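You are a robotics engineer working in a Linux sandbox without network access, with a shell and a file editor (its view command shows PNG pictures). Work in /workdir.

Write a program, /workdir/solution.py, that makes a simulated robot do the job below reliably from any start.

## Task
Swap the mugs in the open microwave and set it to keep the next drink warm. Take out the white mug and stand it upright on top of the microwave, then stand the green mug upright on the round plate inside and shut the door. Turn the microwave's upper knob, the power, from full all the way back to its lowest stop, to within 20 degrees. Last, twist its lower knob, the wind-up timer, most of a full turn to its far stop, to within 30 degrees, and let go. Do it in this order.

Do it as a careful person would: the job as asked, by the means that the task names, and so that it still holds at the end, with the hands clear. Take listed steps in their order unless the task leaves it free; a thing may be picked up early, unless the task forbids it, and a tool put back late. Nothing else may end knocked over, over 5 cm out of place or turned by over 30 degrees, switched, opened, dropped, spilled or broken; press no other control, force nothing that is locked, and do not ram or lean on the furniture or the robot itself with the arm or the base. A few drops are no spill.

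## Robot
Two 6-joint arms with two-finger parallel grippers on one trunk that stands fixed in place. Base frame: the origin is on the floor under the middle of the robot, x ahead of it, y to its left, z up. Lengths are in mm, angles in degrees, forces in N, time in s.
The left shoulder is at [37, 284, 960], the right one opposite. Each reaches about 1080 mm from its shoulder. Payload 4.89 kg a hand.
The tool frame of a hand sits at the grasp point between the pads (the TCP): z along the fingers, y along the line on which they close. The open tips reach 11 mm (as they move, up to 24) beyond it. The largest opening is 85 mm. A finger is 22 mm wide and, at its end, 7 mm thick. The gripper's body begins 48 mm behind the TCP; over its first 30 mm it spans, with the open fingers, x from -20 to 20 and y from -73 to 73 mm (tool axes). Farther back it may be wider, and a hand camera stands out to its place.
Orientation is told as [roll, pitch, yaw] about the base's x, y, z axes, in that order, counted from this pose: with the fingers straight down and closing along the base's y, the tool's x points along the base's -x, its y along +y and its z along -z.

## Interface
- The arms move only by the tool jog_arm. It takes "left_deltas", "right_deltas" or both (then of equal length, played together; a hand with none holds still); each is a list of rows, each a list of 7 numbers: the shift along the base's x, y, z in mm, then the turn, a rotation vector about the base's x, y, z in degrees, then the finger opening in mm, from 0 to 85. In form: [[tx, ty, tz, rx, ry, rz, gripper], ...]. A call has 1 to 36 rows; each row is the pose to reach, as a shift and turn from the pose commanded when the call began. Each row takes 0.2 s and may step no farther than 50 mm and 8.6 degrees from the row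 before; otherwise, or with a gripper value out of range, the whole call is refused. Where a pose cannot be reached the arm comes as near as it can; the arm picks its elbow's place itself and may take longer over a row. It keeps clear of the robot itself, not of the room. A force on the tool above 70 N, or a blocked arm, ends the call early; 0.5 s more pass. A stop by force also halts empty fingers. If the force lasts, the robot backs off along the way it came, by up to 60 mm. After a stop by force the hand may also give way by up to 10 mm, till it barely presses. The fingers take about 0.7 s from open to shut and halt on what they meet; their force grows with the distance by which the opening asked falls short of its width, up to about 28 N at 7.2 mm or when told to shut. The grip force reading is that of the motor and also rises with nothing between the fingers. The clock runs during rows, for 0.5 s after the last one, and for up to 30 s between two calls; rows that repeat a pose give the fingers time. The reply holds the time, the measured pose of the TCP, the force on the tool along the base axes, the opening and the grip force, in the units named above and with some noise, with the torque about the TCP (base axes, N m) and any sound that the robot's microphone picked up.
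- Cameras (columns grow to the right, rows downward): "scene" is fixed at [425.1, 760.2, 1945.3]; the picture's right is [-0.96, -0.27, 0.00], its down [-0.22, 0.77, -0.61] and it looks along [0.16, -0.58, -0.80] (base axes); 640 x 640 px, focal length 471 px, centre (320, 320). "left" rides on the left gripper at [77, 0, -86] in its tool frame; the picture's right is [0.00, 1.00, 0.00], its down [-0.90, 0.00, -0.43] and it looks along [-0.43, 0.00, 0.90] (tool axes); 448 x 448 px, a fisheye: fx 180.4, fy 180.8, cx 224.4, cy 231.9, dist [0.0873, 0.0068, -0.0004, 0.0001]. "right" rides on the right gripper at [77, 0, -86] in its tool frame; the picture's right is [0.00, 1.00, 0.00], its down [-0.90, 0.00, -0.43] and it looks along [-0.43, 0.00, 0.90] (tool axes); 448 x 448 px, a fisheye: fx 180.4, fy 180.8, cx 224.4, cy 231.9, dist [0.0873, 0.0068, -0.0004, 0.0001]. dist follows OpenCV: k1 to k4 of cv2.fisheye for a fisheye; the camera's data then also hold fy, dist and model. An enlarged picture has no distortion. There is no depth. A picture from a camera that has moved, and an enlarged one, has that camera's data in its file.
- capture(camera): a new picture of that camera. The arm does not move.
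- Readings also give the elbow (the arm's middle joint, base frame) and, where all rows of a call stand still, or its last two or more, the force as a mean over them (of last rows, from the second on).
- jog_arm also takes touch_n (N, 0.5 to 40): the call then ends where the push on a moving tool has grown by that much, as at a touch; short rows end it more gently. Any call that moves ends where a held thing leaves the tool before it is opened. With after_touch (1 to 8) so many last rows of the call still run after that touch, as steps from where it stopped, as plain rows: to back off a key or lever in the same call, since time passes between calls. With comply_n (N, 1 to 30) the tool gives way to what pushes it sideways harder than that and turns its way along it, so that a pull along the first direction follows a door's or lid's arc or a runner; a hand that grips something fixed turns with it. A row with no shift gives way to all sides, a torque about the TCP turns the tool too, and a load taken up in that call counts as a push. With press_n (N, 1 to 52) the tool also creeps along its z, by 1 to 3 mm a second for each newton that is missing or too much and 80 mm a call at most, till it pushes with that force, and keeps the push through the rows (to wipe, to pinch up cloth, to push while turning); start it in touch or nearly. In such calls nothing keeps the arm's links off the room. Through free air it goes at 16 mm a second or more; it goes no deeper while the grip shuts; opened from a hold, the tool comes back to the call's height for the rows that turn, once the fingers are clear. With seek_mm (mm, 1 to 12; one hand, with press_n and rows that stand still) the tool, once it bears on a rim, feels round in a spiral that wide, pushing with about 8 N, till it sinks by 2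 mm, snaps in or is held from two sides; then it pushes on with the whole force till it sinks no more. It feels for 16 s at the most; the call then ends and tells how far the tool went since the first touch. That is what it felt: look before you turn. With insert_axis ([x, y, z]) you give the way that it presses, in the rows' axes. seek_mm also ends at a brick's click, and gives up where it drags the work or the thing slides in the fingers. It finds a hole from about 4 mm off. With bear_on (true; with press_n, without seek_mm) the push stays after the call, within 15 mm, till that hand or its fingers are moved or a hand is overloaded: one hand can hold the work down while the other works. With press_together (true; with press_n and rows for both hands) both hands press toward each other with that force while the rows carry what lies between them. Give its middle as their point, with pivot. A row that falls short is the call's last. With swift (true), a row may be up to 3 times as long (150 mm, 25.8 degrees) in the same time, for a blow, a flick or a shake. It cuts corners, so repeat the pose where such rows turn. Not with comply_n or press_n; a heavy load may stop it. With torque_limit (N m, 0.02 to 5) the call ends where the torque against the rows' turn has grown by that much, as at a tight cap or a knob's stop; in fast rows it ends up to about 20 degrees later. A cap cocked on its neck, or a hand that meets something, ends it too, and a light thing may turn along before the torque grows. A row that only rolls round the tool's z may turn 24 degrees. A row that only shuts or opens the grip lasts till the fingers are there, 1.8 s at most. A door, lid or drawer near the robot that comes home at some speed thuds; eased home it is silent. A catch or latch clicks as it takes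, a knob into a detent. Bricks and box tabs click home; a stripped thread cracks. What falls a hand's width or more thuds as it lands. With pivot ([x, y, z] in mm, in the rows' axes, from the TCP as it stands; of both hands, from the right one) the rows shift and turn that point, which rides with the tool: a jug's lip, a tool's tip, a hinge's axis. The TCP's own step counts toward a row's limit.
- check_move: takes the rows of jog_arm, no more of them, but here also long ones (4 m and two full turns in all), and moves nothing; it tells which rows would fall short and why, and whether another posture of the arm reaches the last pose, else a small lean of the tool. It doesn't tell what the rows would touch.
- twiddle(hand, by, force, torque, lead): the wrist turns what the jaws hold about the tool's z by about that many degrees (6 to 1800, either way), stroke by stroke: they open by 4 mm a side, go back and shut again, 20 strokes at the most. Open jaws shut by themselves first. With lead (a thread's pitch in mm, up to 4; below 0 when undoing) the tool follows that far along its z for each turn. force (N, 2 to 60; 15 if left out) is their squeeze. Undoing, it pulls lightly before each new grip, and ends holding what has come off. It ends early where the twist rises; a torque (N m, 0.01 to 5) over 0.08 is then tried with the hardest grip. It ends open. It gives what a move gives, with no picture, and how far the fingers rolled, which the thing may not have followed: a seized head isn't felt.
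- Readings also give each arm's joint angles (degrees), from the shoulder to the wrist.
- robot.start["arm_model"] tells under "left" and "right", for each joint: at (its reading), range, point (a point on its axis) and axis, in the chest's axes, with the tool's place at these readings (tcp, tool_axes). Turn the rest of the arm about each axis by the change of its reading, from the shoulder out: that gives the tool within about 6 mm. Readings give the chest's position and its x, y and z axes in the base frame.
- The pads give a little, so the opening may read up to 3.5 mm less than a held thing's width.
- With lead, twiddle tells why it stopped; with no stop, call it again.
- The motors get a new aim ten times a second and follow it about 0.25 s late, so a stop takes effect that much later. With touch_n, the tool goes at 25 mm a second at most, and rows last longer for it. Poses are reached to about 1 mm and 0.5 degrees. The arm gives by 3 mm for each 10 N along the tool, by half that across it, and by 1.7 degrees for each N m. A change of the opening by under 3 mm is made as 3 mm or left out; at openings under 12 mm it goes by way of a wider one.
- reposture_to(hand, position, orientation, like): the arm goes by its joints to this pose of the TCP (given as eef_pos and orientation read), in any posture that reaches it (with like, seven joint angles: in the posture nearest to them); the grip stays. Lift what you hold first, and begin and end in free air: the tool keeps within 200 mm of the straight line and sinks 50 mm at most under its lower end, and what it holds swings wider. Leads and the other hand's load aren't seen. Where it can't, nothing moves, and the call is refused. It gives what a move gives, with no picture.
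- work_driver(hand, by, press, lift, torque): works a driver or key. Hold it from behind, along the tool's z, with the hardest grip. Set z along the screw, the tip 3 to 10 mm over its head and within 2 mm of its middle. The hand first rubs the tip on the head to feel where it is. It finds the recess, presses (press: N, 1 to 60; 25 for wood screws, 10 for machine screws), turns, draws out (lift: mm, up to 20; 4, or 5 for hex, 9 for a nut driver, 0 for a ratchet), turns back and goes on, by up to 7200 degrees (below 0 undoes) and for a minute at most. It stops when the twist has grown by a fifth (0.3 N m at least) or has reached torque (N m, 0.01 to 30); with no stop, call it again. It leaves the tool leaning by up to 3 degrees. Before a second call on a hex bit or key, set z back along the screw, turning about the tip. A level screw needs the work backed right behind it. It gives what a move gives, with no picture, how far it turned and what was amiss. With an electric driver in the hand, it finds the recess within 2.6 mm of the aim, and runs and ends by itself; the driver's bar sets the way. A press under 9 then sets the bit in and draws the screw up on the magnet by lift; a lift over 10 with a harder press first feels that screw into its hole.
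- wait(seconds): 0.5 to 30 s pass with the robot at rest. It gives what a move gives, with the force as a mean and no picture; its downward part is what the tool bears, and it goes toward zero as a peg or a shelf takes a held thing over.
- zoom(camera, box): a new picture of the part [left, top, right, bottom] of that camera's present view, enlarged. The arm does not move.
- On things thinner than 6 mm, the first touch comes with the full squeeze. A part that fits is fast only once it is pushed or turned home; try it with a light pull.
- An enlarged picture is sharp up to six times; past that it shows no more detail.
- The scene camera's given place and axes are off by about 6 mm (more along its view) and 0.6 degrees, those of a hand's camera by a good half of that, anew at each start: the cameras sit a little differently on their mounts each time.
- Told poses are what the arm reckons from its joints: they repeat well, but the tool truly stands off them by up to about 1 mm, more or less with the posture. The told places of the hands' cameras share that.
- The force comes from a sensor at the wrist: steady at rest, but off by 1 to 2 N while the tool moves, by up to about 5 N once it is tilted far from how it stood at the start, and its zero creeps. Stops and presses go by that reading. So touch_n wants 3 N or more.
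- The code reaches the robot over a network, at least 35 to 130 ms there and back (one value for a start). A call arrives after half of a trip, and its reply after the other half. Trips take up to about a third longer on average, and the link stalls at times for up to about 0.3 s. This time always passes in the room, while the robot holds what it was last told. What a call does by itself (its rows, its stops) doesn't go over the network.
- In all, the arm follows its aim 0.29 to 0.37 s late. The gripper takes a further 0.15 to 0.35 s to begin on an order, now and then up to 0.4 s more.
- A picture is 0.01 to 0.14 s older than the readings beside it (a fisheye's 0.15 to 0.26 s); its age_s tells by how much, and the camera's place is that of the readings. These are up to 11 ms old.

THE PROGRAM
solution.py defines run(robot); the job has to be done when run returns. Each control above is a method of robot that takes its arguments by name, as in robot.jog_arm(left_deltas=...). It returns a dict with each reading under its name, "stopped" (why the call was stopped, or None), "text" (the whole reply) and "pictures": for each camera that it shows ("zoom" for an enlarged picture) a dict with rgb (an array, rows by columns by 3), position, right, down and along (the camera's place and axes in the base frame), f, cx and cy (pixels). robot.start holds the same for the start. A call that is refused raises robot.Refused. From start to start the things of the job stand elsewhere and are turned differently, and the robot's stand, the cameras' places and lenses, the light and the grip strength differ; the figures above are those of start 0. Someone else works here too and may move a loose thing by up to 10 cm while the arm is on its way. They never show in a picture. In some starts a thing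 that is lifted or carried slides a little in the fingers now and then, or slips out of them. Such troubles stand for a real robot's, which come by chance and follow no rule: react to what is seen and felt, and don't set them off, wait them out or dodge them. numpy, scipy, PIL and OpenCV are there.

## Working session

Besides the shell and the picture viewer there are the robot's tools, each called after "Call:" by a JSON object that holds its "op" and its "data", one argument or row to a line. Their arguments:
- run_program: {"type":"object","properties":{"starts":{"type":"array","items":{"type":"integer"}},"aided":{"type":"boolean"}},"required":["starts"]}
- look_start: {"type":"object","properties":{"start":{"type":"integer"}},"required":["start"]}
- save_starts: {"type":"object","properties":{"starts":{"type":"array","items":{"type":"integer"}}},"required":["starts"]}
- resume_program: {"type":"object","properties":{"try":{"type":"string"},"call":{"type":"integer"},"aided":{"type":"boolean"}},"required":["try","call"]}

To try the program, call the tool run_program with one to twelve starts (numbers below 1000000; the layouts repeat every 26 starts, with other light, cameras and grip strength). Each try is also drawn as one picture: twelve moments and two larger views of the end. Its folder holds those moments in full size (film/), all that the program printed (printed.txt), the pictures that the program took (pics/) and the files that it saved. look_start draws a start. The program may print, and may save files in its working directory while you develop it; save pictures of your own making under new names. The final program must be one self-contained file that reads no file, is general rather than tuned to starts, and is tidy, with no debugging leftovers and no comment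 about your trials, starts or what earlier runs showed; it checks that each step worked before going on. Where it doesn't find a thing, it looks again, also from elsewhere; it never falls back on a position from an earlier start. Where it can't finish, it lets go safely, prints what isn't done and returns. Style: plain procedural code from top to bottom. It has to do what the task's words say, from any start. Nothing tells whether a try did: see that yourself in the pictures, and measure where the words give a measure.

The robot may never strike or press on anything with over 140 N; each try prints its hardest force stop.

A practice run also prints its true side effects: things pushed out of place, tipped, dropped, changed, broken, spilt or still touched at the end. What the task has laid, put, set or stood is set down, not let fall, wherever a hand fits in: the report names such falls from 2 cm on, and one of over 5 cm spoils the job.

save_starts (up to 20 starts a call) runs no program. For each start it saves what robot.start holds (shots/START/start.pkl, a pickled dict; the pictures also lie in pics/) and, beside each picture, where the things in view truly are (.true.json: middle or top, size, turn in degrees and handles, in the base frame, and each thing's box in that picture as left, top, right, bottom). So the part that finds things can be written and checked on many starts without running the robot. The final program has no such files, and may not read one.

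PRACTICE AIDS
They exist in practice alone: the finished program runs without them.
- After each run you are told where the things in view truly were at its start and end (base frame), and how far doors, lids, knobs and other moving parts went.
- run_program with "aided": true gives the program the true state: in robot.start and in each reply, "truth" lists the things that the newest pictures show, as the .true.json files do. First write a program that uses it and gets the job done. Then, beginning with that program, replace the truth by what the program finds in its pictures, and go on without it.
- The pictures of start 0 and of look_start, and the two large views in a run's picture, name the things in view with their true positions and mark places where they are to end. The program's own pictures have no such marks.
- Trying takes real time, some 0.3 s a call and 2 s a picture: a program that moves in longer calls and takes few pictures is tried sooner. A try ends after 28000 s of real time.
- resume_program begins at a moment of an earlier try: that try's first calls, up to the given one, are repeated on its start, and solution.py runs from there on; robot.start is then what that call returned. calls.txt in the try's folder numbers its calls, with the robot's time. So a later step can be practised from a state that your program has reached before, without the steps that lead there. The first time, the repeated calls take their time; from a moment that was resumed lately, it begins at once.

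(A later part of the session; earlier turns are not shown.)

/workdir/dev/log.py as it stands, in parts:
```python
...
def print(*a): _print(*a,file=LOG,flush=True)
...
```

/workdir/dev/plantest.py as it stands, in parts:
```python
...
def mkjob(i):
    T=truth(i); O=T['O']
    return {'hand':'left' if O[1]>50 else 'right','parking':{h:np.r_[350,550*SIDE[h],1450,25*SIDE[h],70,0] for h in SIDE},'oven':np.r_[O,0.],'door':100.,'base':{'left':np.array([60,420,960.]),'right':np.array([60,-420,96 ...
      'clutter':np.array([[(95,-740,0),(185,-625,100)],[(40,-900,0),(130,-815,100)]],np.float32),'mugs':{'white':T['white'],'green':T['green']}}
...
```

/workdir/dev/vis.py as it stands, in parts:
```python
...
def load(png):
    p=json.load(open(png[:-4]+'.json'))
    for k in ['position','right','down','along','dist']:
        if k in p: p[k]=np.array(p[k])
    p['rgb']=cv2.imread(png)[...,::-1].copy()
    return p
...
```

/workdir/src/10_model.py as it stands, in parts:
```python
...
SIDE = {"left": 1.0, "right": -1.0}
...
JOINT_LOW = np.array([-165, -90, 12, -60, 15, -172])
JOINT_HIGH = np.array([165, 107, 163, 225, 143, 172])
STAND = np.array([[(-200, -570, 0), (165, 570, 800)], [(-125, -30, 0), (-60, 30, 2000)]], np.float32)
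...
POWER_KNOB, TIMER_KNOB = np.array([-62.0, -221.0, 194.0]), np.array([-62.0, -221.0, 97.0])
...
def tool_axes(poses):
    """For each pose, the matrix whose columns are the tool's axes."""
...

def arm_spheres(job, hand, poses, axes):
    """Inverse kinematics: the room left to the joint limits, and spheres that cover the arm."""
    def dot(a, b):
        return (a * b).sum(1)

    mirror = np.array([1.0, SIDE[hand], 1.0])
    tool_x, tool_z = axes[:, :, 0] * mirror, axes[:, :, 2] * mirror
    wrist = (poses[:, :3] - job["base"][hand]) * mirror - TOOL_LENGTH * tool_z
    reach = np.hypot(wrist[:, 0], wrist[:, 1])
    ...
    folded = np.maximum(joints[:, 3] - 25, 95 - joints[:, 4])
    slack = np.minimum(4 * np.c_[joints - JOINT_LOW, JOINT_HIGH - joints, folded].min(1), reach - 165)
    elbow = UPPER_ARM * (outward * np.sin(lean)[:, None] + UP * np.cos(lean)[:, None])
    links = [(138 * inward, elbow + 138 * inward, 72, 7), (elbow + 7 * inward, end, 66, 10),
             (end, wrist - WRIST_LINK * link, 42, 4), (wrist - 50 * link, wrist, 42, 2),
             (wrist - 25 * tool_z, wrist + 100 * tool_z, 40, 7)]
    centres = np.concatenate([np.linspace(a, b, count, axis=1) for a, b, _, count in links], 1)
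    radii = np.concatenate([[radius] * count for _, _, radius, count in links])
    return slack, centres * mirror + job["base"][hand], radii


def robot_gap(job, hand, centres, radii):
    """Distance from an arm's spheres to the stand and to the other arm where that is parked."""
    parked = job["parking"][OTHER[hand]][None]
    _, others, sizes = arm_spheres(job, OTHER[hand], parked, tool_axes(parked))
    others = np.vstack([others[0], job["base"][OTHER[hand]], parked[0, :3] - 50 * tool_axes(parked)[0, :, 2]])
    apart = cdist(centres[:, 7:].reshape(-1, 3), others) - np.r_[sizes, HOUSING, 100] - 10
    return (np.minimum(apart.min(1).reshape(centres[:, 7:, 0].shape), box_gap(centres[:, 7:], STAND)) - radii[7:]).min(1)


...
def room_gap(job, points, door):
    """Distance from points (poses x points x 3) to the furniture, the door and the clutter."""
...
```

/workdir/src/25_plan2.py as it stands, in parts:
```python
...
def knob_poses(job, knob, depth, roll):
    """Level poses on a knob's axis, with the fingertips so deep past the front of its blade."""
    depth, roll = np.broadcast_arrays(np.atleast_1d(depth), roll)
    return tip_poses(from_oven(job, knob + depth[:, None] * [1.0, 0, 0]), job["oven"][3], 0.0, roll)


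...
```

```bash
cd /workdir && cat dev/log.py dev/aided.py dev/build.py dev/doortest.py dev/plantest.py dev/truth.py dev/vis.py dev/mont.py
```

```text
import pickle
LOG=open('log.txt','w'); _print=print
def print(*a): _print(*a,file=LOG,flush=True)
DEV={'n':0,'truth':[],'kept':[]}
def say(job,hand,tag):
    r=job['reading']
    extra=[l[:70] for l in r['text'].split('\n') if not l.startswith(('time','left_','right_','chest','head','left joints','right joints','stopped'))]
    print(f"{r['time']:.0f}s",hand,tag,np.round(to_oven(job,np.array(r[hand+'_eef_pos'])),1),'F',r[hand+'_contact_force'],'w',r[hand+'_gripper_width'],(r['stopped'] or '')[:60],extra or '')
def keep(tag,view):
    view['tag'].append(tag)
    if tag in ('hold','lifted','carried','down','lost') and view['truth']:
        pos,ax=measured(DEV['job'],view['hand'])
        for t in view['truth']:
            if t['name']=='mug' and np.linalg.norm((t['centre']-pos)[:2])<70:
                a=np.radians(t['yaw']); b=np.array(t['centre'])-[19.5*np.cos(a),19.5*np.sin(a),45]; y=view['pose'][3]
                print('   ',tag,'mug rel',(b-pos)@spin(y),'handle',round(wrap(t['yaw']-y)),'tilt',t['tilt'])
    return view
def begin(robot,job):
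    np.set_printoptions(precision=1,suppress=True,linewidth=200)
    DEV['job']=job
    if 'truth' in robot.start: DEV['start_truth']=robot.start['truth']
    for nm in ('capture','zoom'):
        def wrapit(f):
            def g(**kw):
                r=f(**kw)
                for k,p in r['pictures'].items():
                    import traceback
                    p['tag']=[fr.name for fr in traceback.extract_stack()[4:-1]]; p['truth']=r.get('truth'); p['hand']=kw['camera']; p['n']=DEV['n']; p['pose']=job['pose'].get(kw['camera']); p['oven']=job.get('oven'); p['mugs']=dict(job['mugs']); p['door']=job['door']; p['mounts']=dict(job['mounts']); DEV['n']+=1
                    DEV['kept'].append(p)
                return r
            return g
        setattr(robot,nm,wrapit(getattr(robot,nm)))
    jog_arm=robot.jog_arm
    def j(**kw):
        r=jog_arm(**kw)
        bad=[l for l in r['text'].split('\n') if 'leant' in l or 'thud' in l or 'short' in l]
        if bad or (r['stopped'] and 'touch_n' not in kw and 'torque_limit' not in kw): print('!!',r['time'],bad,r['stopped'])
        return r
    robot.jog_arm=j
_run=run
def run(robot):
    try: _run(robot)
    except Exception as e:
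        import traceback; print('EXC',repr(e),[(f.name,f.lineno) for f in traceback.extract_tb(e.__traceback__)][1:])
    finally: pickle.dump(DEV['kept'],open('views.pkl','wb')); LOG.close(); _print('\n'.join(l[:150] for l in open('log.txt').read().split('\n') if l.startswith(('!!','EXC','pointer','NOTE','Not')))[-900:])
def true_oven():
    top=[t for t in DEV['start_truth'] if t['name']=='microwave top'][0]['top']
    return np.r_[np.array(top)+[-162,47,-270],0.]
def rough_oven(job,views): return true_oven()+np.r_[np.random.normal(size=3)*6,np.random.normal()]
def fit_oven(job,hand): job['oven']=true_oven(); job['mounts'][hand]=np.zeros(6)
def true_mugs(job,views):
    out={}
    for v in views:
        for t in v['truth']:
            if t['name']=='mug':
                a=np.radians(t['yaw']); b=np.r_[np.array(t['centre'])-[19.5*np.cos(a),19.5*np.sin(a),45],t['yaw']]; l=to_oven(job,b[:3])
                k='red' if l[2]<20 and (t['yaw']==-110 or l[1]<-660) else 'green' if l[2]<20 else 'white' if l[2]>200 or not DEV.get('out') else 'green'
                if l[2]>260: DEV['out']=True
                out[k]=b
                if t['tilt']: print('tilt',t)
    return out
def find_mug(job,views,name): return true_mugs(job,views).get(name)
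def survey(job,views):
    r=to_oven(job,true_mugs(job,views)['red'][:3])
    return np.array([[r+(-60,-80,0),r+(45,45,100)],[(40,-900,0),(130,-815,100)]],np.float32)
def pointer_angle(job,view,knob):
    return [t['now'] for t in view['truth'] if ('power' if knob is POWER_KNOB else 'timer') in t['name']][0]
import sys,glob
parts=[open(f).read().strip('\n') for f in sorted(glob.glob('/workdir/src/*.py'))+sys.argv[1:]]
open('/workdir/solution.py','w').write('\n\n\n'.join(parts)+'\n')
exec(open('/workdir/dev/plantest.py').read().split("if __name__")[0])
np.set_printoptions(precision=0,suppress=True,linewidth=200)
seen=set()
for i in range(26):
    job=mkjob(i)
    if tuple(job['oven']) in seen: continue
    seen.add(tuple(job['oven'])); job['mugs']={'white':np.r_[from_oven(job,[70,-47,270]),100]}
    t=time.time(); print(i,job['oven'][:2],end=' ')
    for hand in (job['hand'],OTHER[job['hand']]):
        arc,angle=plan_swing(job,hand)
        if arc is not None:
            r=free_route(job,hand,job['parking'][hand],arc[0],opening=0.); job['door']=angle; w,c=way_out(job,hand,arc[-1],opening=0.)
            print(hand,arc[0][3:5],angle,r is not None,len(w),round(c),round(clearance(job,hand,w[-1:],opening=0.)[0]),end=' | ')
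        if job['door']<=AJAR: break
        job["parking"]["left"] = np.r_[job["base"]["left"] + [-130, -150, 500], -90, 90, 0]
    hand,poses=plan_latch(job); print('latch',hand,poses[0][3:5],round(arm_room(job,hand,poses)),end=' '); job['door']=0.
    for knob in (POWER_KNOB,TIMER_KNOB):
        h=knob_hand(job,knob); P=knob_poses(job,knob,-8,np.linspace(-150,150,11))
        print(h,[round(arm_room(job,g,P)) for g in SIDE],round(clearance(job,h,knob_poses(job,knob,-14,0.),opening=26.)[0]),len(vantages(job,h,from_oven(job,knob),200,0,14)),end=' ')
    print(f'{time.time()-t:.1f}s')
import sys,time; sys.path.insert(0,'/workdir/dev')
from truth import truth
for f in ['10_model','20_plan','25_plan2']: exec(open(f'/workdir/src/{f}.py').read())
def mkjob(i):
    T=truth(i); O=T['O']
    return {'hand':'left' if O[1]>50 else 'right','parking':{h:np.r_[350,550*SIDE[h],1450,25*SIDE[h],70,0] for h in SIDE},'oven':np.r_[O,0.],'door':100.,'base':{'left':np.array([60,420,960.]),'right':np.array([60,-420,960.])},
      'clutter':np.array([[(95,-740,0),(185,-625,100)],[(40,-900,0),(130,-815,100)]],np.float32),'mugs':{'white':T['white'],'green':T['green']}}
def desc(job,plan,name):
    if plan is None: return 'NONE'
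    h=plan['hand']; others={k:v for k,v in job['mugs'].items() if k!=name}
    c1=clearance(job,h,plan['reach']).min(); c2=clearance(job,h,np.r_[plan['lift'][-1:],plan['lift'][2:],densify(plan['carry'],6)],mugs=others,load=plan['load']).min(); c3=clearance(job,h,plan['lower'],mugs=others,load=plan['load']).min()
    return f"{h[0]} hold{plan['hold'].astype(int)} h{wrap(job['mugs'][name][3]-plan['hold'][0]):.0f} c{c1:.0f}/{c2:.0f}/{c3:.0f} n{len(plan['reach'])}/{len(plan['carry'])} ->{np.round(to_oven(job,plan['placed'][:3])).astype(int)}{wrap(plan['placed'][3]):.0f}"
def sim(job,name,tag):
    hand='left' if job['oven'][1]>100 else 'right'
    out=[]; t=time.time(); ok=False
    print(tag,name,job['oven'][:2],np.round(to_oven(job,job['mugs'][name][:3]))[:2],round(job['mugs'][name][3]),end=' ')
    for k in range(5):
        plan=(plan_white if name=='white' else plan_green)(job,hand,k<3)
        out.append(desc(job,plan,name))
        if plan is None: break
        job['mugs'][name]=plan['placed']
        if abs(to_oven(job,plan['placed'][:3])[2]-(TOP if name=='white' else PLATE[2]))<5: ok=True; break
    print('OK' if ok else 'FAIL',' | '.join(out),f'{time.time()-t:.1f}s',flush=True)
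if __name__=='__main__':
    for i in map(int,sys.argv[1:]):
        job=mkjob(i); sim(job,'white',i); job['mugs']['white'][:3]=job['oven'][:3]+[90,-47,270]; sim(job,'green',i)
import json, numpy as np
def truth(i):
    T={}
    for c in ['scene','left','right']:
        for th in json.load(open(f'/workdir/shots/{i%26}/pics/000_{c}.true.json'))['things']:
            T.setdefault((th['name'],tuple(th.get('centre',th.get('top')))),th)
    out={}
    for th in T.values():
        if th['name']=='microwave top': out['O']=np.array(th['top'])+[686-848,47,-270]
    for th in T.values():
        if th['name']=='mug':
            a=np.radians(th['yaw']); b=np.array(th['centre'])-[19.5*np.cos(a),19.5*np.sin(a),45]
            k='white' if b[2]>1000 else 'red' if abs(b[1]-out['O'][1]+667)<8 and th['yaw']==-110 else 'green'
            out[k]=np.r_[b,th['yaw']]
    return out
import numpy as np, cv2, pickle, json
def project(pic, P):
    d = np.asarray(P,float) - pic['position']
    x, y, z = d@pic['right'], d@pic['down'], d@pic['along']
    if pic.get('model')=='fisheye':
        r = np.hypot(x,y)+1e-9; t = np.arctan2(r,z); k = pic['dist']; t2=t*t
        s = t*(1+t2*(k[0]+t2*(k[1]+t2*(k[2]+t2*k[3]))))/r
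    else:
        s = 1/np.maximum(z,1e-3)
    return np.stack([pic['cx']+pic['f']*x*s, pic['cy']+pic.get('fy',pic['f'])*y*s],-1)
def ray(pic, uv):
    uv=np.asarray(uv,float)
    x=(uv[...,0]-pic['cx'])/pic['f']; y=(uv[...,1]-pic['cy'])/pic.get('fy',pic['f'])
    if pic.get('model')=='fisheye':
        rd=np.hypot(x,y)+1e-12; ts=np.linspace(0,1.7,400); k=pic['dist']; t2=ts*ts
        t=np.interp(rd,ts*(1+t2*(k[0]+t2*(k[1]+t2*(k[2]+t2*k[3])))),ts)
        x,y,z=x/rd*np.sin(t),y/rd*np.sin(t),np.cos(t)
    else: z=np.ones_like(x)
    d=x[...,None]*pic['right']+y[...,None]*pic['down']+z[...,None]*pic['along']
    return d/np.linalg.norm(d,axis=-1,keepdims=True)
def load(png):
    p=json.load(open(png[:-4]+'.json'))
    for k in ['position','right','down','along','dist']:
        if k in p: p[k]=np.array(p[k])
    p['rgb']=cv2.imread(png)[...,::-1].copy()
    return p
def rect(pic, origin, U, V, ur, vr, s=2, grid=20, gamma=1.0):
    us=np.arange(ur[0],ur[1],np.sign(ur[1]-ur[0])/s); vs=np.arange(vr[0],vr[1],np.sign(vr[1]-vr[0])/s)
    P=np.array(origin,float)+us[None,:,None]*np.array(U)+vs[:,None,None]*np.array(V)
    uv=project(pic,P).astype(np.float32)
    im=cv2.remap(pic['rgb'],uv[...,0],uv[...,1],cv2.INTER_CUBIC)[...,::-1].copy()
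    im=(255*(im/255.)**gamma).astype(np.uint8)
    if grid:
        o=im.copy()
        for u in range(int(np.ceil(min(ur)/grid)*grid),max(ur),grid):
            c=int(abs(u-ur[0])*s); cv2.line(o,(c,0),(c,im.shape[0]),(255,255,0),1); cv2.putText(im,str(u),(c+1,10),0,0.33,(0,255,0),1);cv2.putText(o,str(u),(c+1,10),0,0.33,(0,255,0),1)
        for v in range(int(np.ceil(min(vr)/grid)*grid),max(vr),grid):
            c=int(abs(v-vr[0])*s); cv2.line(o,(0,c),(im.shape[1],c),(255,255,0),1); cv2.putText(im,str(v),(1,c-1),0,0.33,(0,255,0),1);cv2.putText(o,str(v),(1,c-1),0,0.33,(0,255,0),1)
        im=cv2.addWeighted(im,0.75,o,0.25,0)
    return im
def tri(obs):
    A=np.zeros((3,3)); b=np.zeros(3)
    for pic,uv in obs:
        d=ray(pic,uv); M=np.eye(3)-np.outer(d,d); A+=M; b+=M@pic['position']
    X=np.linalg.solve(A,b)
    return X,[np.round(project(p,X)-uv,1) for p,uv in obs]
import sys, cv2, numpy as np
def mont(paths, out, cols, size=None):
    ims=[cv2.imread(p) for p in paths]
    if size: ims=[cv2.resize(i,(size,size),interpolation=cv2.INTER_AREA) for i in ims]
    for im,p in zip(ims,paths): cv2.putText(im,p[-28:],(3,14),cv2.FONT_HERSHEY_SIMPLEX,0.45,(0,255,255),1)
    while len(ims)%cols: ims.append(np.zeros_like(ims[0]))
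    cv2.imwrite(out,np.vstack([np.hstack(ims[i:i+cols]) for i in range(0,len(ims),cols)]))
if __name__=='__main__':
    mont(sys.argv[4:],sys.argv[1],int(sys.argv[2]),int(sys.argv[3]) or None)
```

```bash
cd /workdir && export OMP_NUM_THREADS=1 OPENBLAS_NUM_THREADS=1 && cat > dev/t4.py <<'EOF'
exec(open('/workdir/dev/plantest.py').read().split("if __name__")[0])
src=open('/workdir/src/10_model.py').read()
s=src[src.index('def arm_spheres'):src.index('def robot_gap')].replace('def arm_spheres','def arm_joints').replace('return slack, centres * mirror + job["base"][hand], radii','return joints,reach')
exec(s)
np.set_printoptions(precision=0,suppress=True,linewidth=200)
seen=set()
for i in range(26):
    job=mkjob(i)
    if tuple(job['oven']) in seen: continue
    seen.add(tuple(job['oven'])); job['mugs']={}; job['door']=0.
    print(i,job['oven'][:2])
    for knob in (POWER_KNOB,TIMER_KNOB):
      for h in SIDE:
        P=knob_poses(job,knob,-8,np.array([0.]))
        j,r=arm_joints(job,h,P,tool_axes(P))
        slack,c,rad=arm_spheres(job,h,P,tool_axes(P))
        print('   ',h,j[0],r,'slack',slack,'room',(room_gap(job,c,0.)-rad).min().round(),'robot',robot_gap(job,h,c,rad))
EOF
python dev/t4.py; grep -h "knob touch" runs/018*/log.txt | head -30
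```

```text
0 [686. 247.]
    left [-38.  26. 107. 223. 128.   0.] [489.] slack [7.] room 114.0 robot [229.]
    right [-42.  30. 100. 220. 132.   0.] [532.] slack [20.] room 126.0 robot [189.]
    left [-38.  36. 110. 236. 128.   0.] [489.] slack [-44.] room 72.0 robot [214.]
    right [-42.  40. 102. 232. 132.   0.] [532.] slack [-28.] room 65.0 robot [204.]
1 [686. 447.]
    left [-11.  10. 131. 231. 101.   0.] [349.] slack [-24.] room 134.0 robot [279.]
    right [-55.  52.  61. 202. 145.   0.] [708.] slack [-8.] room 112.0 robot [75.]
    left [-11.  26. 134. 249. 101.   0.] [349.] slack [-97.] room 123.0 robot [208.]
    right [-55.  58.  63. 212. 145.   0.] [708.] slack [-8.] room 49.0 robot [70.]
4 [536. 297.]
    left [-47.  13. 127. 230. 137.   0.] [371.] slack [-20.] room 100.0 robot [199.]
    right [-59.  29. 103. 221. 149.   0.] [515.] slack [-25.] room 105.0 robot [72.]
    left [-47.  27. 130. 247. 137.   0.] [371.] slack [-88.] room 59.0 robot [138.]
    right [-59.  39. 105. 234. 149.   0.] [515.] slack [-34.] room 44.0 robot [100.]
5 [ 586. -253.]
    left [-70.  83.   0. 173. 160.   0.] [914.] slack [-66.] room 77.0 robot [11.]
    right [ 59. -15. 154. 229.  31.  -0.] [198.] slack [-16.] room 134.0 robot [208.]
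    left [-70.  89.   0. 179. 160.   0.] [914.] slack [-66.] room 35.0 robot [4.]
    right [ 59.  16. 160. 266.  31.  -0.] [198.] slack [-165.] room 134.0 robot [111.]
7 [736. 497.]
    left [ -2.  13. 128. 230.  92.   0.] [369.] slack [-20.] room 134.0 robot [297.]
    right [-54.  63.  38. 192. 144.   0.] [775.] slack [-4.] room 114.0 robot [118.]
    left [ -2.  27. 130. 247.  92.   0.] [369.] slack [-89.] room 134.0 robot [231.]
    right [-54.  69.  42. 201. 144.   0.] [775.] slack [-4.] room 50.0 robot [101.]
10 [486. 347.]
    left [-47.   5. 137. 232. 137.   0.] [307.] slack [-29.] room 99.0 robot [168.]
    right [-67.  33.  96. 218. 157.   0.] [553.] slack [-55.] room 94.0 robot [17.]
    left [-47.  23. 141. 253. 137.   0.] [307.] slack [-113.] room 58.0 robot [127.]
    right [-67.  42.  98. 230. 157.   0.] [553.] slack [-55.] room 37.0 robot [50.]
11 [ 635. -103.]
    left [-62.  65.  35. 190. 152.   0.] [781.] slack [-37.] room 81.0 robot [20.]
    right [  9.  -3. 145. 232.  81.  -0.] [258.] slack [-30.] room 134.0 robot [230.]
    left [-62.  70.  39. 199. 152.   0.] [781.] slack [-37.] room 41.0 robot [-0.]
    right [  9.  19. 149. 258.  81.  -0.] [258.] slack [-133.] room 134.0 robot [144.]
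22 [736. 397.]
    left [-17.  18. 120. 228. 107.   0.] [418.] slack [-11.] room 134.0 robot [319.]
    right [-49.  49.  67. 205. 139.   0.] [686.] slack [16.] room 119.0 robot [139.]
    left [-17.  31. 122. 243. 107.   0.] [418.] slack [-71.] room 111.0 robot [252.]
    right [-49.  56.  69. 215. 139.   0.] [686.] slack [16.] room 56.0 robot [137.]
25 [586. 347.]
    left [-35.  10. 131. 231. 125.   0.] [350.] slack [-24.] room 120.0 robot [245.]
    right [-57.  35.  91. 216. 147.   0.] [578.] slack [-18.] room 108.0 robot [51.]
    left [-35.  26. 134. 249. 125.   0.] [350.] slack [-96.] room 78.0 robot [154.]
    right [-57.  44.  93. 227. 147.   0.] [578.] slack [-18.] room 46.0 robot [70.]
291s right knob touch [-15.7   0.7  -0.3] [ -77.7 -220.3  193.7] F [-5.1, 5.9, -1.1] w 25.9 stopped in row 8 (right hand): the force on the tool changed 
315s right knob touch [-15.5  -0.2   0.3] [ -77.5 -221.2  194.3] F [-5.3, 5.9, -0.8] w 25.6 stopped in row 8 (right hand): the force on the tool changed 
344s right knob touch [-16.    0.1  -0.4] [ -78.  -220.9   96.6] F [-5.5, 5.4, -0.9] w 25.6 stopped in row 8 (right hand): the force on the tool changed 
369s right knob touch [-15.8   0.6  -0.3] [ -77.8 -220.4   96.7] F [-4.9, 5.4, -0.8] w 25.6 stopped in row 8 (right hand): the force on the tool changed 
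331s right knob touch [-15.7   0.2   0.3] [ -77.7 -220.8  194.3] F [-1.7, 2.7, 2.0] w 26.0 stopped in row 8 (right hand): the force on the tool changed 
354s right knob touch [-15.7   0.1   0.5] [ -77.7 -220.9  194.5] F [-2.3, 3.2, 2.2] w 26.0 stopped in row 8 (right hand): the force on the tool changed 
384s right knob touch [-15.4   0.3   0.2] [ -77.4 -220.7   97.2] F [-2.2, 2.6, 2.3] w 25.6 stopped in row 8 (right hand): the force on the tool changed 
409s right knob touch [-15.5  -0.3  -0.6] [ -77.5 -221.3   96.4] F [-2.7, 3.4, 3.1] w 26.0 stopped in row 8 (right hand): the force on the tool changed 
333s right knob touch [-15.7  -0.2   0. ] [ -77.7 -221.2  194. ] F [-3.1, -1.6, -0.9] w 25.9 stopped in row 8 (right hand): the force on the tool changed 
357s right knob touch [-15.6   0.3  -0.2] [ -77.6 -220.7  193.8] F [-3.0, -0.9, -0.9] w 25.6 stopped in row 8 (right hand): the force on the tool changed 
385s right knob touch [-15.6  -0.4  -0.1] [ -77.6 -221.4   96.9] F [-2.8, -0.6, -0.7] w 25.9 stopped in row 8 (right hand): the force on the tool changed 
410s right knob touch [-15.9  -0.2  -0.3] [ -77.9 -221.2   96.7] F [-2.4, -0.9, -0.3] w 25.6 stopped in row 8 (right hand): the force on the tool changed 
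233s right knob touch [-15.8   0.    0.4] [ -77.8 -221.   194.4] F [-3.1, 1.7, 1.1] w 25.6 stopped in row 7 (right hand): the force on the tool changed 
256s right knob touch [-15.9   0.5   0. ] [ -77.9 -220.5  194. ] F [-2.9, 1.7, 1.1] w 26.0 stopped in row 7 (right hand): the force on the tool changed 
285s right knob touch [-15.7   0.    0.3] [ -77.7 -221.    97.3] F [-3.9, 1.9, 1.0] w 26.4 stopped in row 7 (right hand): the force on the tool changed 
309s right knob touch [-15.9   0.4   0.1] [ -77.9 -220.6   97.1] F [-3.1, 2.2, 1.2] w 25.6 stopped in row 7 (right hand): the force on the tool changed 
248s right knob touch [-15.   -0.3   0. ] [ -77.  -221.3  194. ] F [-2.8, -6.2, 0.9] w 26.5 stopped in row 8 (right hand): the force on the tool changed 
272s right knob touch [-15.1  -0.2   0. ] [ -77.1 -221.2  194. ] F [-3.4, -5.9, 1.0] w 25.6 stopped in row 8 (right hand): the force on the tool changed 
302s right knob touch [-15.2   0.3  -0.4] [ -77.2 -220.7   96.6] F [-3.6, -5.7, 0.6] w 25.6 stopped in row 8 (right hand): the force on the tool changed 
326s right knob touch [-15.2  -0.6   0.5] [ -77.2 -221.6   97.5] F [-3.7, -6.4, 0.4] w 25.6 stopped in row 8 (right hand): the force on the tool changed 
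```

```bash
cd /workdir && export OMP_NUM_THREADS=1 OPENBLAS_NUM_THREADS=1 && sed -i 's/JOINT_HIGH = np.array(\[165, 107, 163, 225, 143, 172\])/JOINT_HIGH = np.array([165, 107, 164, 270, 143, 172])/' src/10_model.py && python dev/doortest.py; python - <<'EOF'
import pickle
s=pickle.load(open('/workdir/shots/0/start.pkl','rb'))
print(s.keys())
import pprint; pprint.pprint(s['arm_model']['right'])
EOF
```

```text
0 [686. 247.] left [ 0. 85.] 8.0 True 7 4 32 | latch left [ 0. 35.] 79 right [114, 126] 17 211 right [72, 65] 17 192 0.9s
1 [686. 447.] left [ 0. 85.] 8.0 True 7 4 32 | latch left [ 0. 35.] 79 left [134, -23] 17 376 left [123, -23] 17 338 0.9s
4 [536. 297.] left [105.  70.] 8.0 True 7 3 33 | latch left [ 0. 35.] 79 left [76, -74] 17 134 left [59, -74] 17 107 0.9s
5 [ 586. -253.] right [ 0. 85.] 8.0 True 7 4 32 | latch right [ 0. 35.] 79 right [-199, 98] 17 57 right [-199, 46] 12 34 0.9s
7 [736. 497.] left [ 0. 85.] 8.0 True 7 4 32 | latch left [ 0. 35.] 79 left [134, -12] 17 398 left [134, -12] 17 357 0.9s
10 [486. 347.] left [90. 38.] 84.0 True 9 -4 35 | right [75. 38.] 8.0 True 8 2 34 | latch left [ 0. 35.] 79 left [70, -164] 17 92 left [58, -164] 17 71 1.7s
11 [ 635. -103.] right [ 0. 85.] 8.0 True 7 4 32 | latch right [ 0. 35.] 79 right [-112, 134] 17 298 right [-112, 134] 17 252 0.9s
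22 [736. 397.] left [ 0. 85.] 8.0 True 7 4 32 | latch left [ 0. 35.] 79 right [134, 48] 14 144 right [111, 48] 14 133 0.9s
25 [586. 347.] left [15. 85.] 8.0 True 7 2 31 | latch left [ 0. 35.] 79 left [120, -53] 17 278 left [78, -53] 17 241 0.9s
dict_keys(['stopped', 'text', 'time', 'left_eef_pos', 'left_orientation', 'left_contact_force', 'left_moment', 'left_gripper_width', 'left_grasp_force', 'left_joint angles', 'left_elbow', 'right_eef_pos', 'right_orientation', 'right_contact_force', 'right_moment', 'right_gripper_width', 'right_grasp_force', 'right_joint angles', 'right_elbow', 'chest position', 'chest axes', 'pictures', 'arm_model'])
{'at': [28.38, 8.64, 0.0, 34.32, 42.98, 89.98, 28.4],
 'axis': [[0.0, 0.0, 1.0],
          [-0.4753, 0.8798, 0.0],
          [0.0, 0.0, 0.0],
          [-0.4753, 0.8798, 0.0],
          [0.4753, -0.8798, 0.0],
          [-0.8798, -0.4753, -0.0002],
          [0.0, 0.0003, -1.0]],
 'point': [[60.0, -420.0, 0.0],
           [-5.6, -298.6, 0.0],
           [-5.6, -298.6, 0.0],
           [112.9, -383.5, 420.2],
           [347.9, -256.5, 707.0],
           [287.6, -144.8, 707.0],
           [375.6, -97.2, 607.0]],
 'range': [[-170.0, 170.0],
           [-95.0, 112.0],
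           [0.0, 0.0],
           [2.0, 164.0],
           [-66.0, 273.0],
           [-170.0, 170.0],
           [-175.0, 175.0]],
 'slides': [False, False, False, False, False, False, False],
 'tcp': [375.6, -97.2, 465.0],
 'tool_axes': [[-1.0, 0.0004, 0.0], [0.0004, 1.0, 0.0003], [0.0, 0.0003, -1.0]]}
```

```bash
cd /workdir && sed -i 's/JOINT_HIGH = np.array(\[165, 107, 164, 270, 143, 172\])/JOINT_HIGH = np.array([165, 107, 163, 270, 143, 172])/' src/10_model.py && python dev/build.py dev/log.py dev/aided.py && python -c "import ast;ast.parse(open('solution.py').read())"
```

```text
(no output)
```

Call:
{"op": "run_program", "data": {
  "starts": [31,36,37,27],
  "aided": true
}}

```text
start 31: the program ran to its end; ended at 359 s after 191 calls; force stops 0; side effects: none; picture: runs/021_start31/film.png
truly, at the start (base frame, mm): mug middle [730.0, -319.0, 1077.0], turned -147.0 degrees; microwave top top [748.0, -300.0, 1250.0], turned -90.0 degrees; mug middle [812.0, -624.0, 1025.0], turned -55.0 degrees; microwave plate top [734.0, -253.0, 1032.0], turned -90.0 degrees; microwave door middle [382.0, -56.0, 1121.0], turned to 100.0 degrees (shut 0.0, open 100.0); microwave power dial middle [540.0, -474.0, 1174.0], turned to 180.0 degrees (shut 0.0, open 180.0); microwave timer dial middle [540.0, -474.0, 1077.0], turned to 0.0 degrees (shut 0.0, open 300.0)
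truly, at the end (base frame, mm): mug middle [649.0, -318.0, 1295.0], turned -110.0 degrees; microwave top top [748.0, -300.0, 1250.0], turned -90.0 degrees; mug middle [716.0, -277.0, 1077.0], turned -91.0 degrees; microwave door middle [568.0, -244.0, 1121.0], turned to 0.0 degrees (shut 0.0, open 100.0); microwave power dial middle [540.0, -474.0, 1174.0], turned to 0.0 degrees (shut 0.0, open 180.0); microwave timer dial middle [540.0, -474.0, 1077.0], turned to 0.0 degrees (shut 0.0, open 300.0); microwave turntable middle [734.0, -253.0, 1028.0], turned to -0.2 degrees (shut 0.0, open 90.0)
truly, parts that move: microwave door turns from 0 (shut) to 100 (open) degrees: 100 at the start, 0 to 100 on the way, 0 at the end; microwave power dial turns from 0 (shut) to 180 (open) degrees: 180 at the start, 0 to 180 on the way, 0 at the end; microwave timer dial turns from 0 (shut) to 300 (open) degrees: 0 at the start, 0 to 0 on the way, 0 at the end; microwave turntable turns from 0 (shut) to 90 (open) degrees: -0 at the start, -0.2 to 0.1 on the way, -0.2 at the end; radio volume knob turns from 0 (shut) to 270 (open) degrees: 0 at the start, 0 to 0 on the way, 0 at the end; radio tuning knob turns from 0 (shut) to 270 (open) degrees: 0 at the start, 0 to 0 on the way, 0 at the end
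and 2.0 degre
!! 355.4 ["right hand out of reach, approached as far as the arm can: row 1 (row 1: the arm would meet the robot's body; short by 9.0 mm and 1.0 degre
!! 356.4 ["right hand out of reach, approached as far as the arm can: row 1 (row 1: the arm would meet the robot's body; short by 9.0 mm and 2.0 degre
!! 357.3 ["right hand out of reach, approached as far as the arm can: row 1 (row 1: the arm would meet the robot's body; short by 9.0 mm and 1.0 degre
!! 358.4 ["right hand out of reach, approached as far as the arm can: row 1 (row 1: the arm would meet the robot's body; short by 9.0 mm and 2.0 degre
!! 359.3 ["right hand out of reach, approached as far as the arm can: row 1 (row 1: the arm would meet the robot's body; short by 9.0 mm and 1.0 degre
EXC Trouble('the right arm cannot get where it is needed') [('run', 889), ('wind_timer', 876), ('turn_knob', 861), ('travel', 599)]

start 36: the program ran to its end; ended at 527 s after 257 calls; force stops 0; side effects: none; picture: runs/021_start36/film.png
truly, at the start (base frame, mm): mug middle [590.0, 348.0, 1077.0], turned 34.0 degrees; microwave top top [648.0, 300.0, 1250.0], turned -90.0 degrees; mug middle [612.0, -83.0, 1025.0], turned 37.0 degrees; microwave plate top [634.0, 348.0, 1032.0], turned -90.0 degrees; microwave door middle [282.0, 544.0, 1121.0], turned to 100.0 degrees (shut 0.0, open 100.0); microwave power dial middle [440.0, 127.0, 1174.0], turned to 180.0 degrees (shut 0.0, open 180.0); microwave timer dial middle [440.0, 127.0, 1077.0], turned to 0.0 degrees (shut 0.0, open 300.0); mug middle [624.0, -337.0, 1025.0], turned -110.0 degrees; bread roll middle [573.0, -510.0, 1007.0]; radio tuning knob middle [911.0, -269.0, 1036.0], turned to 0.0 degrees (shut 0.0, open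 270.0); radio volume knob middle [911.0, -222.0, 1036.0], turned to 0.0 degrees (shut 0.0, open 270.0)
truly, at the end (base frame, mm): mug middle [552.0, 318.0, 1295.0], turned 102.0 degrees; microwave top top [648.0, 300.0, 1250.0], turned -90.0 degrees; mug middle [643.0, 325.0, 1077.0], turned -100.0 degrees; microwave door middle [468.0, 356.0, 1121.0], turned to 0.0 degrees (shut 0.0, open 100.0); microwave power dial middle [440.0, 127.0, 1174.0], turned to 0.0 degrees (shut 0.0, open 180.0); microwave timer dial middle [440.0, 127.0, 1077.0], turned to 297.4 degrees (shut 0.0, open 300.0)
truly, parts that move: microwave door turns from 0 (shut) to 100 (open) degrees: 100 at the start, 0 to 100 on the way, 0 at the end; microwave power dial turns from 0 (shut) to 180 (open) degrees: 180 at the start, 0 to 180 on the way, 0 at the end; microwave timer dial turns from 0 (shut) to 300 (open) degrees: 0 at the start, 0 to 300 on the way, 297.4 at the end; radio tuning knob turns from 0 (shut) to 270 (open) degrees: 0 at the start, 0 to 0 on the way, 0 at the end; radio volume knob turns from 0 (shut) to 270 (open) degrees: 0 at the start, 0 to 0 on the way, 0 at the end; microwave turntable turns from 0 (shut) to 90 (open) degrees: -0 at the start, -0 to 1688.3 on the way, 1688.3 at the end
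pointer 180.0
pointer 0.0
pointer 0.0
pointer 298.1

start 37: the program ran to its end; ended at 422 s after 209 calls; force stops 0; side effects: none; picture: runs/021_start37/film.png
truly, at the start (base frame, mm): mug middle [842.0, -123.0, 1077.0], turned 32.0 degrees; microwave top top [797.0, -150.0, 1250.0], turned -90.0 degrees; mug middle [976.0, -654.0, 1025.0], turned -81.0 degrees; microwave plate top [783.0, -103.0, 1032.0], turned -90.0 degrees; microwave door middle [432.0, 94.0, 1121.0], turned to 100.0 degrees (shut 0.0, open 100.0); microwave power dial middle [590.0, -324.0, 1174.0], turned to 180.0 degrees (shut 0.0, open 180.0); microwave timer dial middle [590.0, -324.0, 1077.0], turned to 0.0 degrees (shut 0.0, open 300.0)
truly, at the end (base frame, mm): mug middle [729.0, -132.0, 1295.0], turned 93.0 degrees; microwave top top [797.0, -150.0, 1250.0], turned -90.0 degrees; microwave door middle [618.0, -94.0, 1121.0], turned to 0.0 degrees (shut 0.0, open 100.0); microwave power dial middle [590.0, -324.0, 1174.0], turned to 0.0 degrees (shut 0.0, open 180.0); microwave timer dial middle [590.0, -324.0, 1077.0], turned to 297.7 degrees (shut 0.0, open 300.0)
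truly, parts that move: microwave door turns from 0 (shut) to 100 (open) degrees: 100 at the start, -0 to 100 on the way, 0 at the end; microwave power dial turns from 0 (shut) to 180 (open) degrees: 180 at the start, -0 to 180 on the way, 0 at the end; microwave timer dial turns from 0 (shut) to 300 (open) degrees: 0 at the start, 0 to 300 on the way, 297.7 at the end; microwave turntable turns from 0 (shut) to 90 (open) degrees: 0 at the start, -0.5 to 1705.6 on the way, 1705.6 at the end; radio volume knob turns from 0 (shut) to 270 (open) degrees: 0 at the start, 0 to 0 on the way, 0 at the end; radio tuning knob turns from 0 (shut) to 270 (open) degrees: 0 at the start, 0 to 0 on the way, 0 at the end
pointer 180.0
pointer 0.0
pointer 0.0
pointer 298.2

start 27: the program ran to its end; ended at 464 s after 246 calls; force stops 1, the hardest at 70 N; side effects: none; picture: runs/021_start27/film.png
truly, at the start (base frame, mm): mug middle [879.0, 499.0, 1077.0], turned 5.0 degrees; microwave top top [848.0, 400.0, 1250.0], turned -90.0 degrees; mug middle [888.0, 23.0, 1025.0], turned -98.0 degrees; microwave plate top [834.0, 447.0, 1032.0], turned -90.0 degrees; microwave door middle [482.0, 644.0, 1121.0], turned to 100.0 degrees (shut 0.0, open 100.0); microwave power dial middle [640.0, 226.0, 1174.0], turned to 180.0 degrees (shut 0.0, open 180.0); microwave timer dial middle [640.0, 226.0, 1077.0], turned to 0.0 degrees (shut 0.0, open 300.0); bread roll middle [773.0, -410.0, 1007.0]; mug middle [824.0, -237.0, 1025.0], turned -110.0 degrees
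truly, at the end (base frame, mm): mug middle [778.0, 381.0, 1295.0], turned -76.0 degrees; mug middle [790.0, 489.0, 1077.0], turned 171.0 degrees; microwave door middle [668.0, 456.0, 1121.0], turned to 0.0 degrees (shut 0.0, open 100.0); microwave power dial middle [640.0, 226.0, 1174.0], turned to 0.0 degrees (shut 0.0, open 180.0); microwave timer dial middle [640.0, 226.0, 1077.0], turned to 297.8 degrees (shut 0.0, open 300.0)
truly, parts that move: microwave door turns from 0 (shut) to 100 (open) degrees: 100 at the start, 0 to 100 on the way, 0 at the end; microwave power dial turns from 0 (shut) to 180 (open) degrees: 180 at the start, -0 to 180 on the way, 0 at the end; microwave timer dial turns from 0 (shut) to 300 (open) degrees: 0 at the start, 0 to 300 on the way, 297.8 at the end; microwave turntable turns from 0 (shut) to 90 (open) degrees: -0 at the start, -14.4 to 1546.5 on the way, 1546.5 at the end; radio volume knob turns from 0 (shut) to 270 (open) degrees: 0 at the start, 0 to 0 on the way, 0 at the end; radio tuning knob turns from 0 (shut) to 270 (open) degrees: 0 at the start, 0 to 0 on the way, 0 at the end
pointer 180.0
pointer 0.0
pointer 0.0
pointer 298.2
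```

```bash
cd /workdir; cut -c1-230 runs/021_start31/log.txt | tail -32; echo ------; cut -c1-230 runs/021_start27/log.txt
```

```text
176s right at reach green [39. 26. 44.  1.] [0. 0. 0.] [ -34.7 -428.6   63.2] F [4.6, -0.2, 0.7] w 85.2  
    hold mug rel [  1.4  -0.  -44.1] handle -94 tilt 0
181s right at hold [  12.7 -389.9   44.1] F [4.3, -0.2, 0.7] w 85.2  
184s right gripped [  12.3 -389.9   44.5] F [5.2, -1.7, 3.2] w 78.0  
    lifted mug rel [  1.6   0.8 -44.7] handle -93 tilt 0
189s right lifted [   7.8 -394.9  108.7] F [4.5, 0.9, -4.1] w 78.0  
    carried mug rel [ 43.8 -40.9 136.2] handle -114 tilt 0
    carried mug rel [  3.6  -0.  -48.8] handle -102 tilt 1
203s right carried [ 23.1  -8.9 133.8] F [4.5, 3.0, -2.3] w 76.5  
210s right touch [129.6  -0.7 106.8] F [5.2, 3.5, -0.4] w 76.5 stopped in row 15 (right hand): the force on the tool change 
211s right nudged -2.2 [129.5  -0.8 106.9] F [4.5, 3.6, 1.7] w 76.5  
    down mug rel [  1.9  -0.  -52.9] handle -103 tilt 4
212s right touched 9.6 [129.5  -0.8 106.9] F [4.9, 3.8, 2.0] w 76.5  
219s right left it [-0.2 -4.   0. ] [ 64.7  -9.5 117.7] F [4.5, 3.4, 2.5] w 85.2  
258s right swung 8.0 [-85.8 -94.1 272.1] F [0.3, 0.1, 0.3] w 0.0  
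268s right latch 15 6.4 [ -64.4 -131.2  267. ] F [3.8, 2.6, 1.7] w 0.0 stopped in row 20 (right hand): the force on the tool change ['heard: click']
272s right latch 4 -0.5 [ -57.5 -131.1  266.5] F [2.0, 3.1, 2.5] w 0.0 stopped in row 9 (right hand): the force on the tool changed 
pointer 180.0
297s right knob touch [-15.7   0.4   0.5] [ -77.7 -220.6  194.5] F [3.4, 3.3, 3.3] w 26.0 stopped in row 8 (right hand): the force on the tool changed 
306s right stroke 33.0 [ -79.9 -220.5  194.9] F [2.4, 6.7, 7.5] w 8.8  ['heard: click, click']
323s right knob touch [-15.7   0.5  -0.4] [ -77.7 -220.5  193.6] F [4.0, 3.6, 3.3] w 25.5 stopped in row 8 (right hand): the force on the tool changed 
330s right stroke 0.0 [ -80.  -220.2  194. ] F [8.5, 4.6, 3.2] w 8.8 stopped in row 15 (right hand): the torque grew by the amoun ['heard: click']
pointer 0.0
pointer 0.0
!! 353.4 ["right hand out of reach, approached as far as the arm can: row 11 (row 11: the arm would meet the robot's body; short by 22.0 mm and 2.0 degrees)"] None
!! 354.4 ["right hand out of reach, approached as far as the arm can: row 1 (row 1: the arm would meet the robot's body; short by 9.0 mm and 2.0 degrees)"] None
!! 355.4 ["right hand out of reach, approached as far as the arm can: row 1 (row 1: the arm would meet the robot's body; short by 9.0 mm and 1.0 degrees)"] None
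!! 356.4 ["right hand out of reach, approached as far as the arm can: row 1 (row 1: the arm would meet the robot's body; short by 9.0 mm and 2.0 degrees)"] None
!! 357.3 ["right hand out of reach, approached as far as the arm can: row 1 (row 1: the arm would meet the robot's body; short by 9.0 mm and 1.0 degrees)"] None
!! 358.4 ["right hand out of reach, approached as far as the arm can: row 1 (row 1: the arm would meet the robot's body; short by 9.0 mm and 2.0 degrees)"] None
!! 359.3 ["right hand out of reach, approached as far as the arm can: row 1 (row 1: the arm would meet the robot's body; short by 9.0 mm and 1.0 degrees)"] None
EXC Trouble('the right arm cannot get where it is needed') [('run', 889), ('wind_timer', 876), ('turn_knob', 861), ('travel', 599)]
------
44s left at reach white [36. 14. 81.  2.] [0. 0. 0.] [ 30.4 -19.2 157.1] F [0.8, -0.2, -0.9] w 85.0  
    hold mug rel [ -7.1  39.8 -96.1] handle -40 tilt 0
53s left at hold [158.3  39.3 148.1] F [0.9, 1.9, 2.0] w 85.0  
71s left at reach white [44. 19. 74.  2.] [0. 0. 0.] [ 48.2  19.2 132.6] F [0.4, 0.4, -0.2] w 85.0  
    hold mug rel [  2.1   0.1 -74.2] handle -45 tilt 0
77s left at hold [120.1  61.8 126.2] F [0.5, 0.5, 0.0] w 85.0  
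79s left gripped [119.9  61.9 126.3] F [0.5, 0.4, -0.1] w 78.8  
    lifted mug rel [  2.4   0.7 -74.2] handle -45 tilt 0
81s left lifted [120.3  62.2 129.2] F [0.8, 0.2, -3.0] w 78.8  
    carried mug rel [  2.1   0.7 -74.6] handle -45 tilt 0
83s left carried [120.5  62.4 129.6] F [0.5, 0.5, -3.0] w 78.8  
93s left touch [ 73.6  -0.4 126.6] F [1.2, 0.3, -0.2] w 78.8 stopped in row 2 (left hand): the force on the tool changed  
94s left nudged -2.8 [ 73.6   0.  126.4] F [2.2, -0.2, 3.6] w 78.8  
    down mug rel [  2.8   0.5 -74.3] handle -45 tilt 0
95s left touched -0.6 [ 73.5   0.1 126.3] F [1.8, 0.4, 3.6] w 78.8  
102s left left it [0.7 1.1 0. ] [ 17.6  -5.5 127.3] F [1.3, 0.7, -1.2] w 85.0  
106s left at reach white [41. 26. 44.  1.] [0. 0. 0.] [ -5.4 -29.  144.5] F [0.5, 0.5, -0.3] w 85.0  
    hold mug rel [  1.6  -0.3 -43.3] handle -82 tilt 0
113s left at hold [74.9  0.  95.3] F [0.3, 0.2, -0.6] w 85.0  
115s left gripped [75.2 -0.2 95.5] F [0.6, -0.1, -0.1] w 77.2  
    lifted mug rel [  3.2   0.1 -63.1] handle -76 tilt 1
120s left lifted [ 20.8 -18.7 129.1] F [0.8, 0.6, -3.1] w 76.8  
    carried mug rel [  3.3   0.5 -62.9] handle -77 tilt 1
132s left carried [ 72.3 -47.5 347.9] F [0.5, 0.9, -3.9] w 76.8  
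135s left touch [ 83.8 -46.4 333.2] F [1.4, -0.1, -0.8] w 76.8 stopped in row 3 (left hand): the force on the tool changed  
136s left nudged -3.9 [ 83.8 -46.5 333.1] F [1.7, -0.3, 1.6] w 76.8  
    down mug rel [  3.5   0.4 -63.1] handle -76 tilt 0
138s left touched 18.0 [ 83.8 -46.5 333.1] F [1.8, -0.4, 1.7] w 76.8  
144s left left it [ 2.5 -0.7  0. ] [ 21.  -45.4 347.6] F [0.9, -0.1, -0.9] w 85.0  
189s right at reach green [50. 60. 62.  1.] [0. 0. 0.] [ 176.4 -438.1  120.2] F [-0.3, -0.5, 0.8] w 85.0  
    hold mug rel [  1.    0.3 -61.7] handle -148 tilt 0
194s right at hold [ 204.3 -405.6   61.7] F [0.3, -0.6, 0.0] w 85.0  
196s right gripped [ 204.2 -405.6   61.8] F [1.1, -0.8, 0.0] w 78.4  
    lifted mug rel [  0.8  -0.1 -62. ] handle -148 tilt 0
200s right lifted [ 203.1 -406.2   90. ] F [0.1, -0.4, -3.8] w 78.4  
    carried mug rel [  0.1   0.8 -61.8] handle -147 tilt 0
204s right carried [  29.6 -392.    93.8] F [0.6, -1.6, -4.8] w 78.4  
208s right touch [  29.  -390.7   62. ] F [0.1, -1.0, -2.2] w 78.4 stopped in row 10 (right hand): the force on the tool change 
210s right nudged -4.6 [  28.9 -391.2   62. ] F [-0.6, -1.7, 0.5] w 78.4  
    down mug rel [  0.1   1.1 -62. ] handle -147 tilt 0
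211s right touched -1.2 [  28.9 -391.2   62. ] F [0.1, 0.4, -0.1] w 78.4  
218s right left it [-0.5 -0.7  0. ] [   8.5 -426.3  119. ] F [0.5, -1.1, 0.3] w 85.0  
234s left at reach green [11. 26. 44.  1.] [0. 0. 0.] [ -34.1 -402.6   60.6] F [-0.1, 0.8, -0.2] w 85.0  
    hold mug rel [  0.7   0.2 -44.3] handle -98 tilt 0
239s left at hold [  28.3 -390.9   44.3] F [-0.5, 0.2, 0.7] w 85.0  
241s left gripped [  28.1 -391.1   44.4] F [0.2, 0.8, 0.4] w 77.2  
    lifted mug rel [  1.   -0.7 -57.1] handle -99 tilt 9
246s left lifted [  21.2 -392.   109.1] F [1.1, 0.6, -5.5] w 78.4  
    carried mug rel [  1.   -0.8 -57.4] handle -99 tilt 10
257s left carried [ 24.6 -12.8 134.4] F [0.2, 0.7, -5.3] w 78.0  
263s left touch [122.3  -6.4 114.3] F [0.8, 1.2, -5.2] w 77.2 stopped in row 14 (left hand): the force on the tool changed 
264s left nudged -5.4 [121.6  -7.6 114.4] F [0.6, 0.9, -3.0] w 77.2  
265s left touch [123.   -7.5 113.8] F [1.4, 1.8, -1.1] w 77.2 stopped in row 1 (left hand): the force on the tool changed  
267s left nudged -5.4 [122.3  -7.6 113.8] F [1.9, 0.5, 1.9] w 77.2  
    down mug rel [-41.3 -32.8 156.2] handle -86 tilt 0
    down mug rel [  2.   -0.3 -56.8] handle -101 tilt 9
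268s left touched 16.6 [122.3  -7.6 113.8] F [2.2, 0.5, 2.1] w 77.2  
274s left left it [-19.  -10.1   0. ] [ 59.3 -13.2 125.5] F [0.8, 0.7, -0.5] w 85.0  
310s left swung 8.0 [-85.9 -94.6 271. ] F [-0.8, 0.6, 0.2] w 0.0  
320s left latch 15 11.4 [ -69.4 -130.8  266.3] F [-7.4, 2.0, -2.1] w 0.0 stopped in row 19 (left hand): the force on the tool changed 
323s left latch 4 13.1 [ -71.1 -131.2  267.9] F [-1.8, 1.5, 0.6] w 0.0 stopped in row 6 (left hand): the force on the tool changed  
327s left latch 28 -0.1 [ -57.9 -131.2  267.3] F [0.1, 0.1, -0.4] w 0.0 stopped in row 9 (left hand): the force on the tool passed i ['heard: click', 'stops so far: 1, the hardest at 70 N']
331s left latch 4 -0.4 [ -57.6 -131.3  266.7] F [-0.1, 0.4, -0.4] w 0.0 stopped in row 9 (left hand): the force on the tool changed  ['stops so far: 1, the hardest at 70 N']
pointer 180.0
354s left knob touch [-15.6   0.7   0.2] [ -77.6 -220.3  194.2] F [0.6, 0.3, -1.5] w 26.5 stopped in row 7 (left hand): the force on the tool changed  ['stops so far: 1, the hardest at 70 N']
362s left stroke 33.0 [ -79.6 -220.7  195.9] F [1.6, 0.1, 5.6] w 9.0  ['heard: click, click', 'stops so far: 1, the hardest at 70 N']
379s left knob touch [-15.5   0.2  -0.2] [ -77.5 -220.8  193.8] F [0.8, 0.5, -1.5] w 25.7 stopped in row 8 (left hand): the force on the tool changed  ['stops so far: 1, the hardest at 70 N']
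385s left stroke -0.3125 [ -80.1 -220.1  194.4] F [1.3, 0.6, -1.0] w 9.4 stopped in row 14 (left hand): the torque grew by the amount ['heard: click', 'stops so far: 1, the hardest at 70 N']
pointer 0.0
pointer 0.0
408s left knob touch [-15.5   0.1   0.6] [ -77.5 -220.9   97.6] F [0.0, 0.1, -1.2] w 26.5 stopped in row 7 (left hand): the force on the tool changed  ['stops so far: 1, the hardest at 70 N']
416s left stroke 147.0 [ -79.8 -219.7   98.4] F [0.1, 6.9, 1.0] w 9.0  ['stops so far: 1, the hardest at 70 N']
433s left knob touch [-15.5   1.    0.7] [ -77.5 -220.    97.7] F [0.0, 0.6, -1.7] w 25.7 stopped in row 8 (left hand): the force on the tool changed  ['stops so far: 1, the hardest at 70 N']
443s left stroke 300.0 [ -79.5 -219.3   98.4] F [1.9, 1.2, -1.9] w 9.0 stopped in row 31 (left hand): the torque grew by the amount ['stops so far: 1, the hardest at 70 N']
pointer 298.2
```

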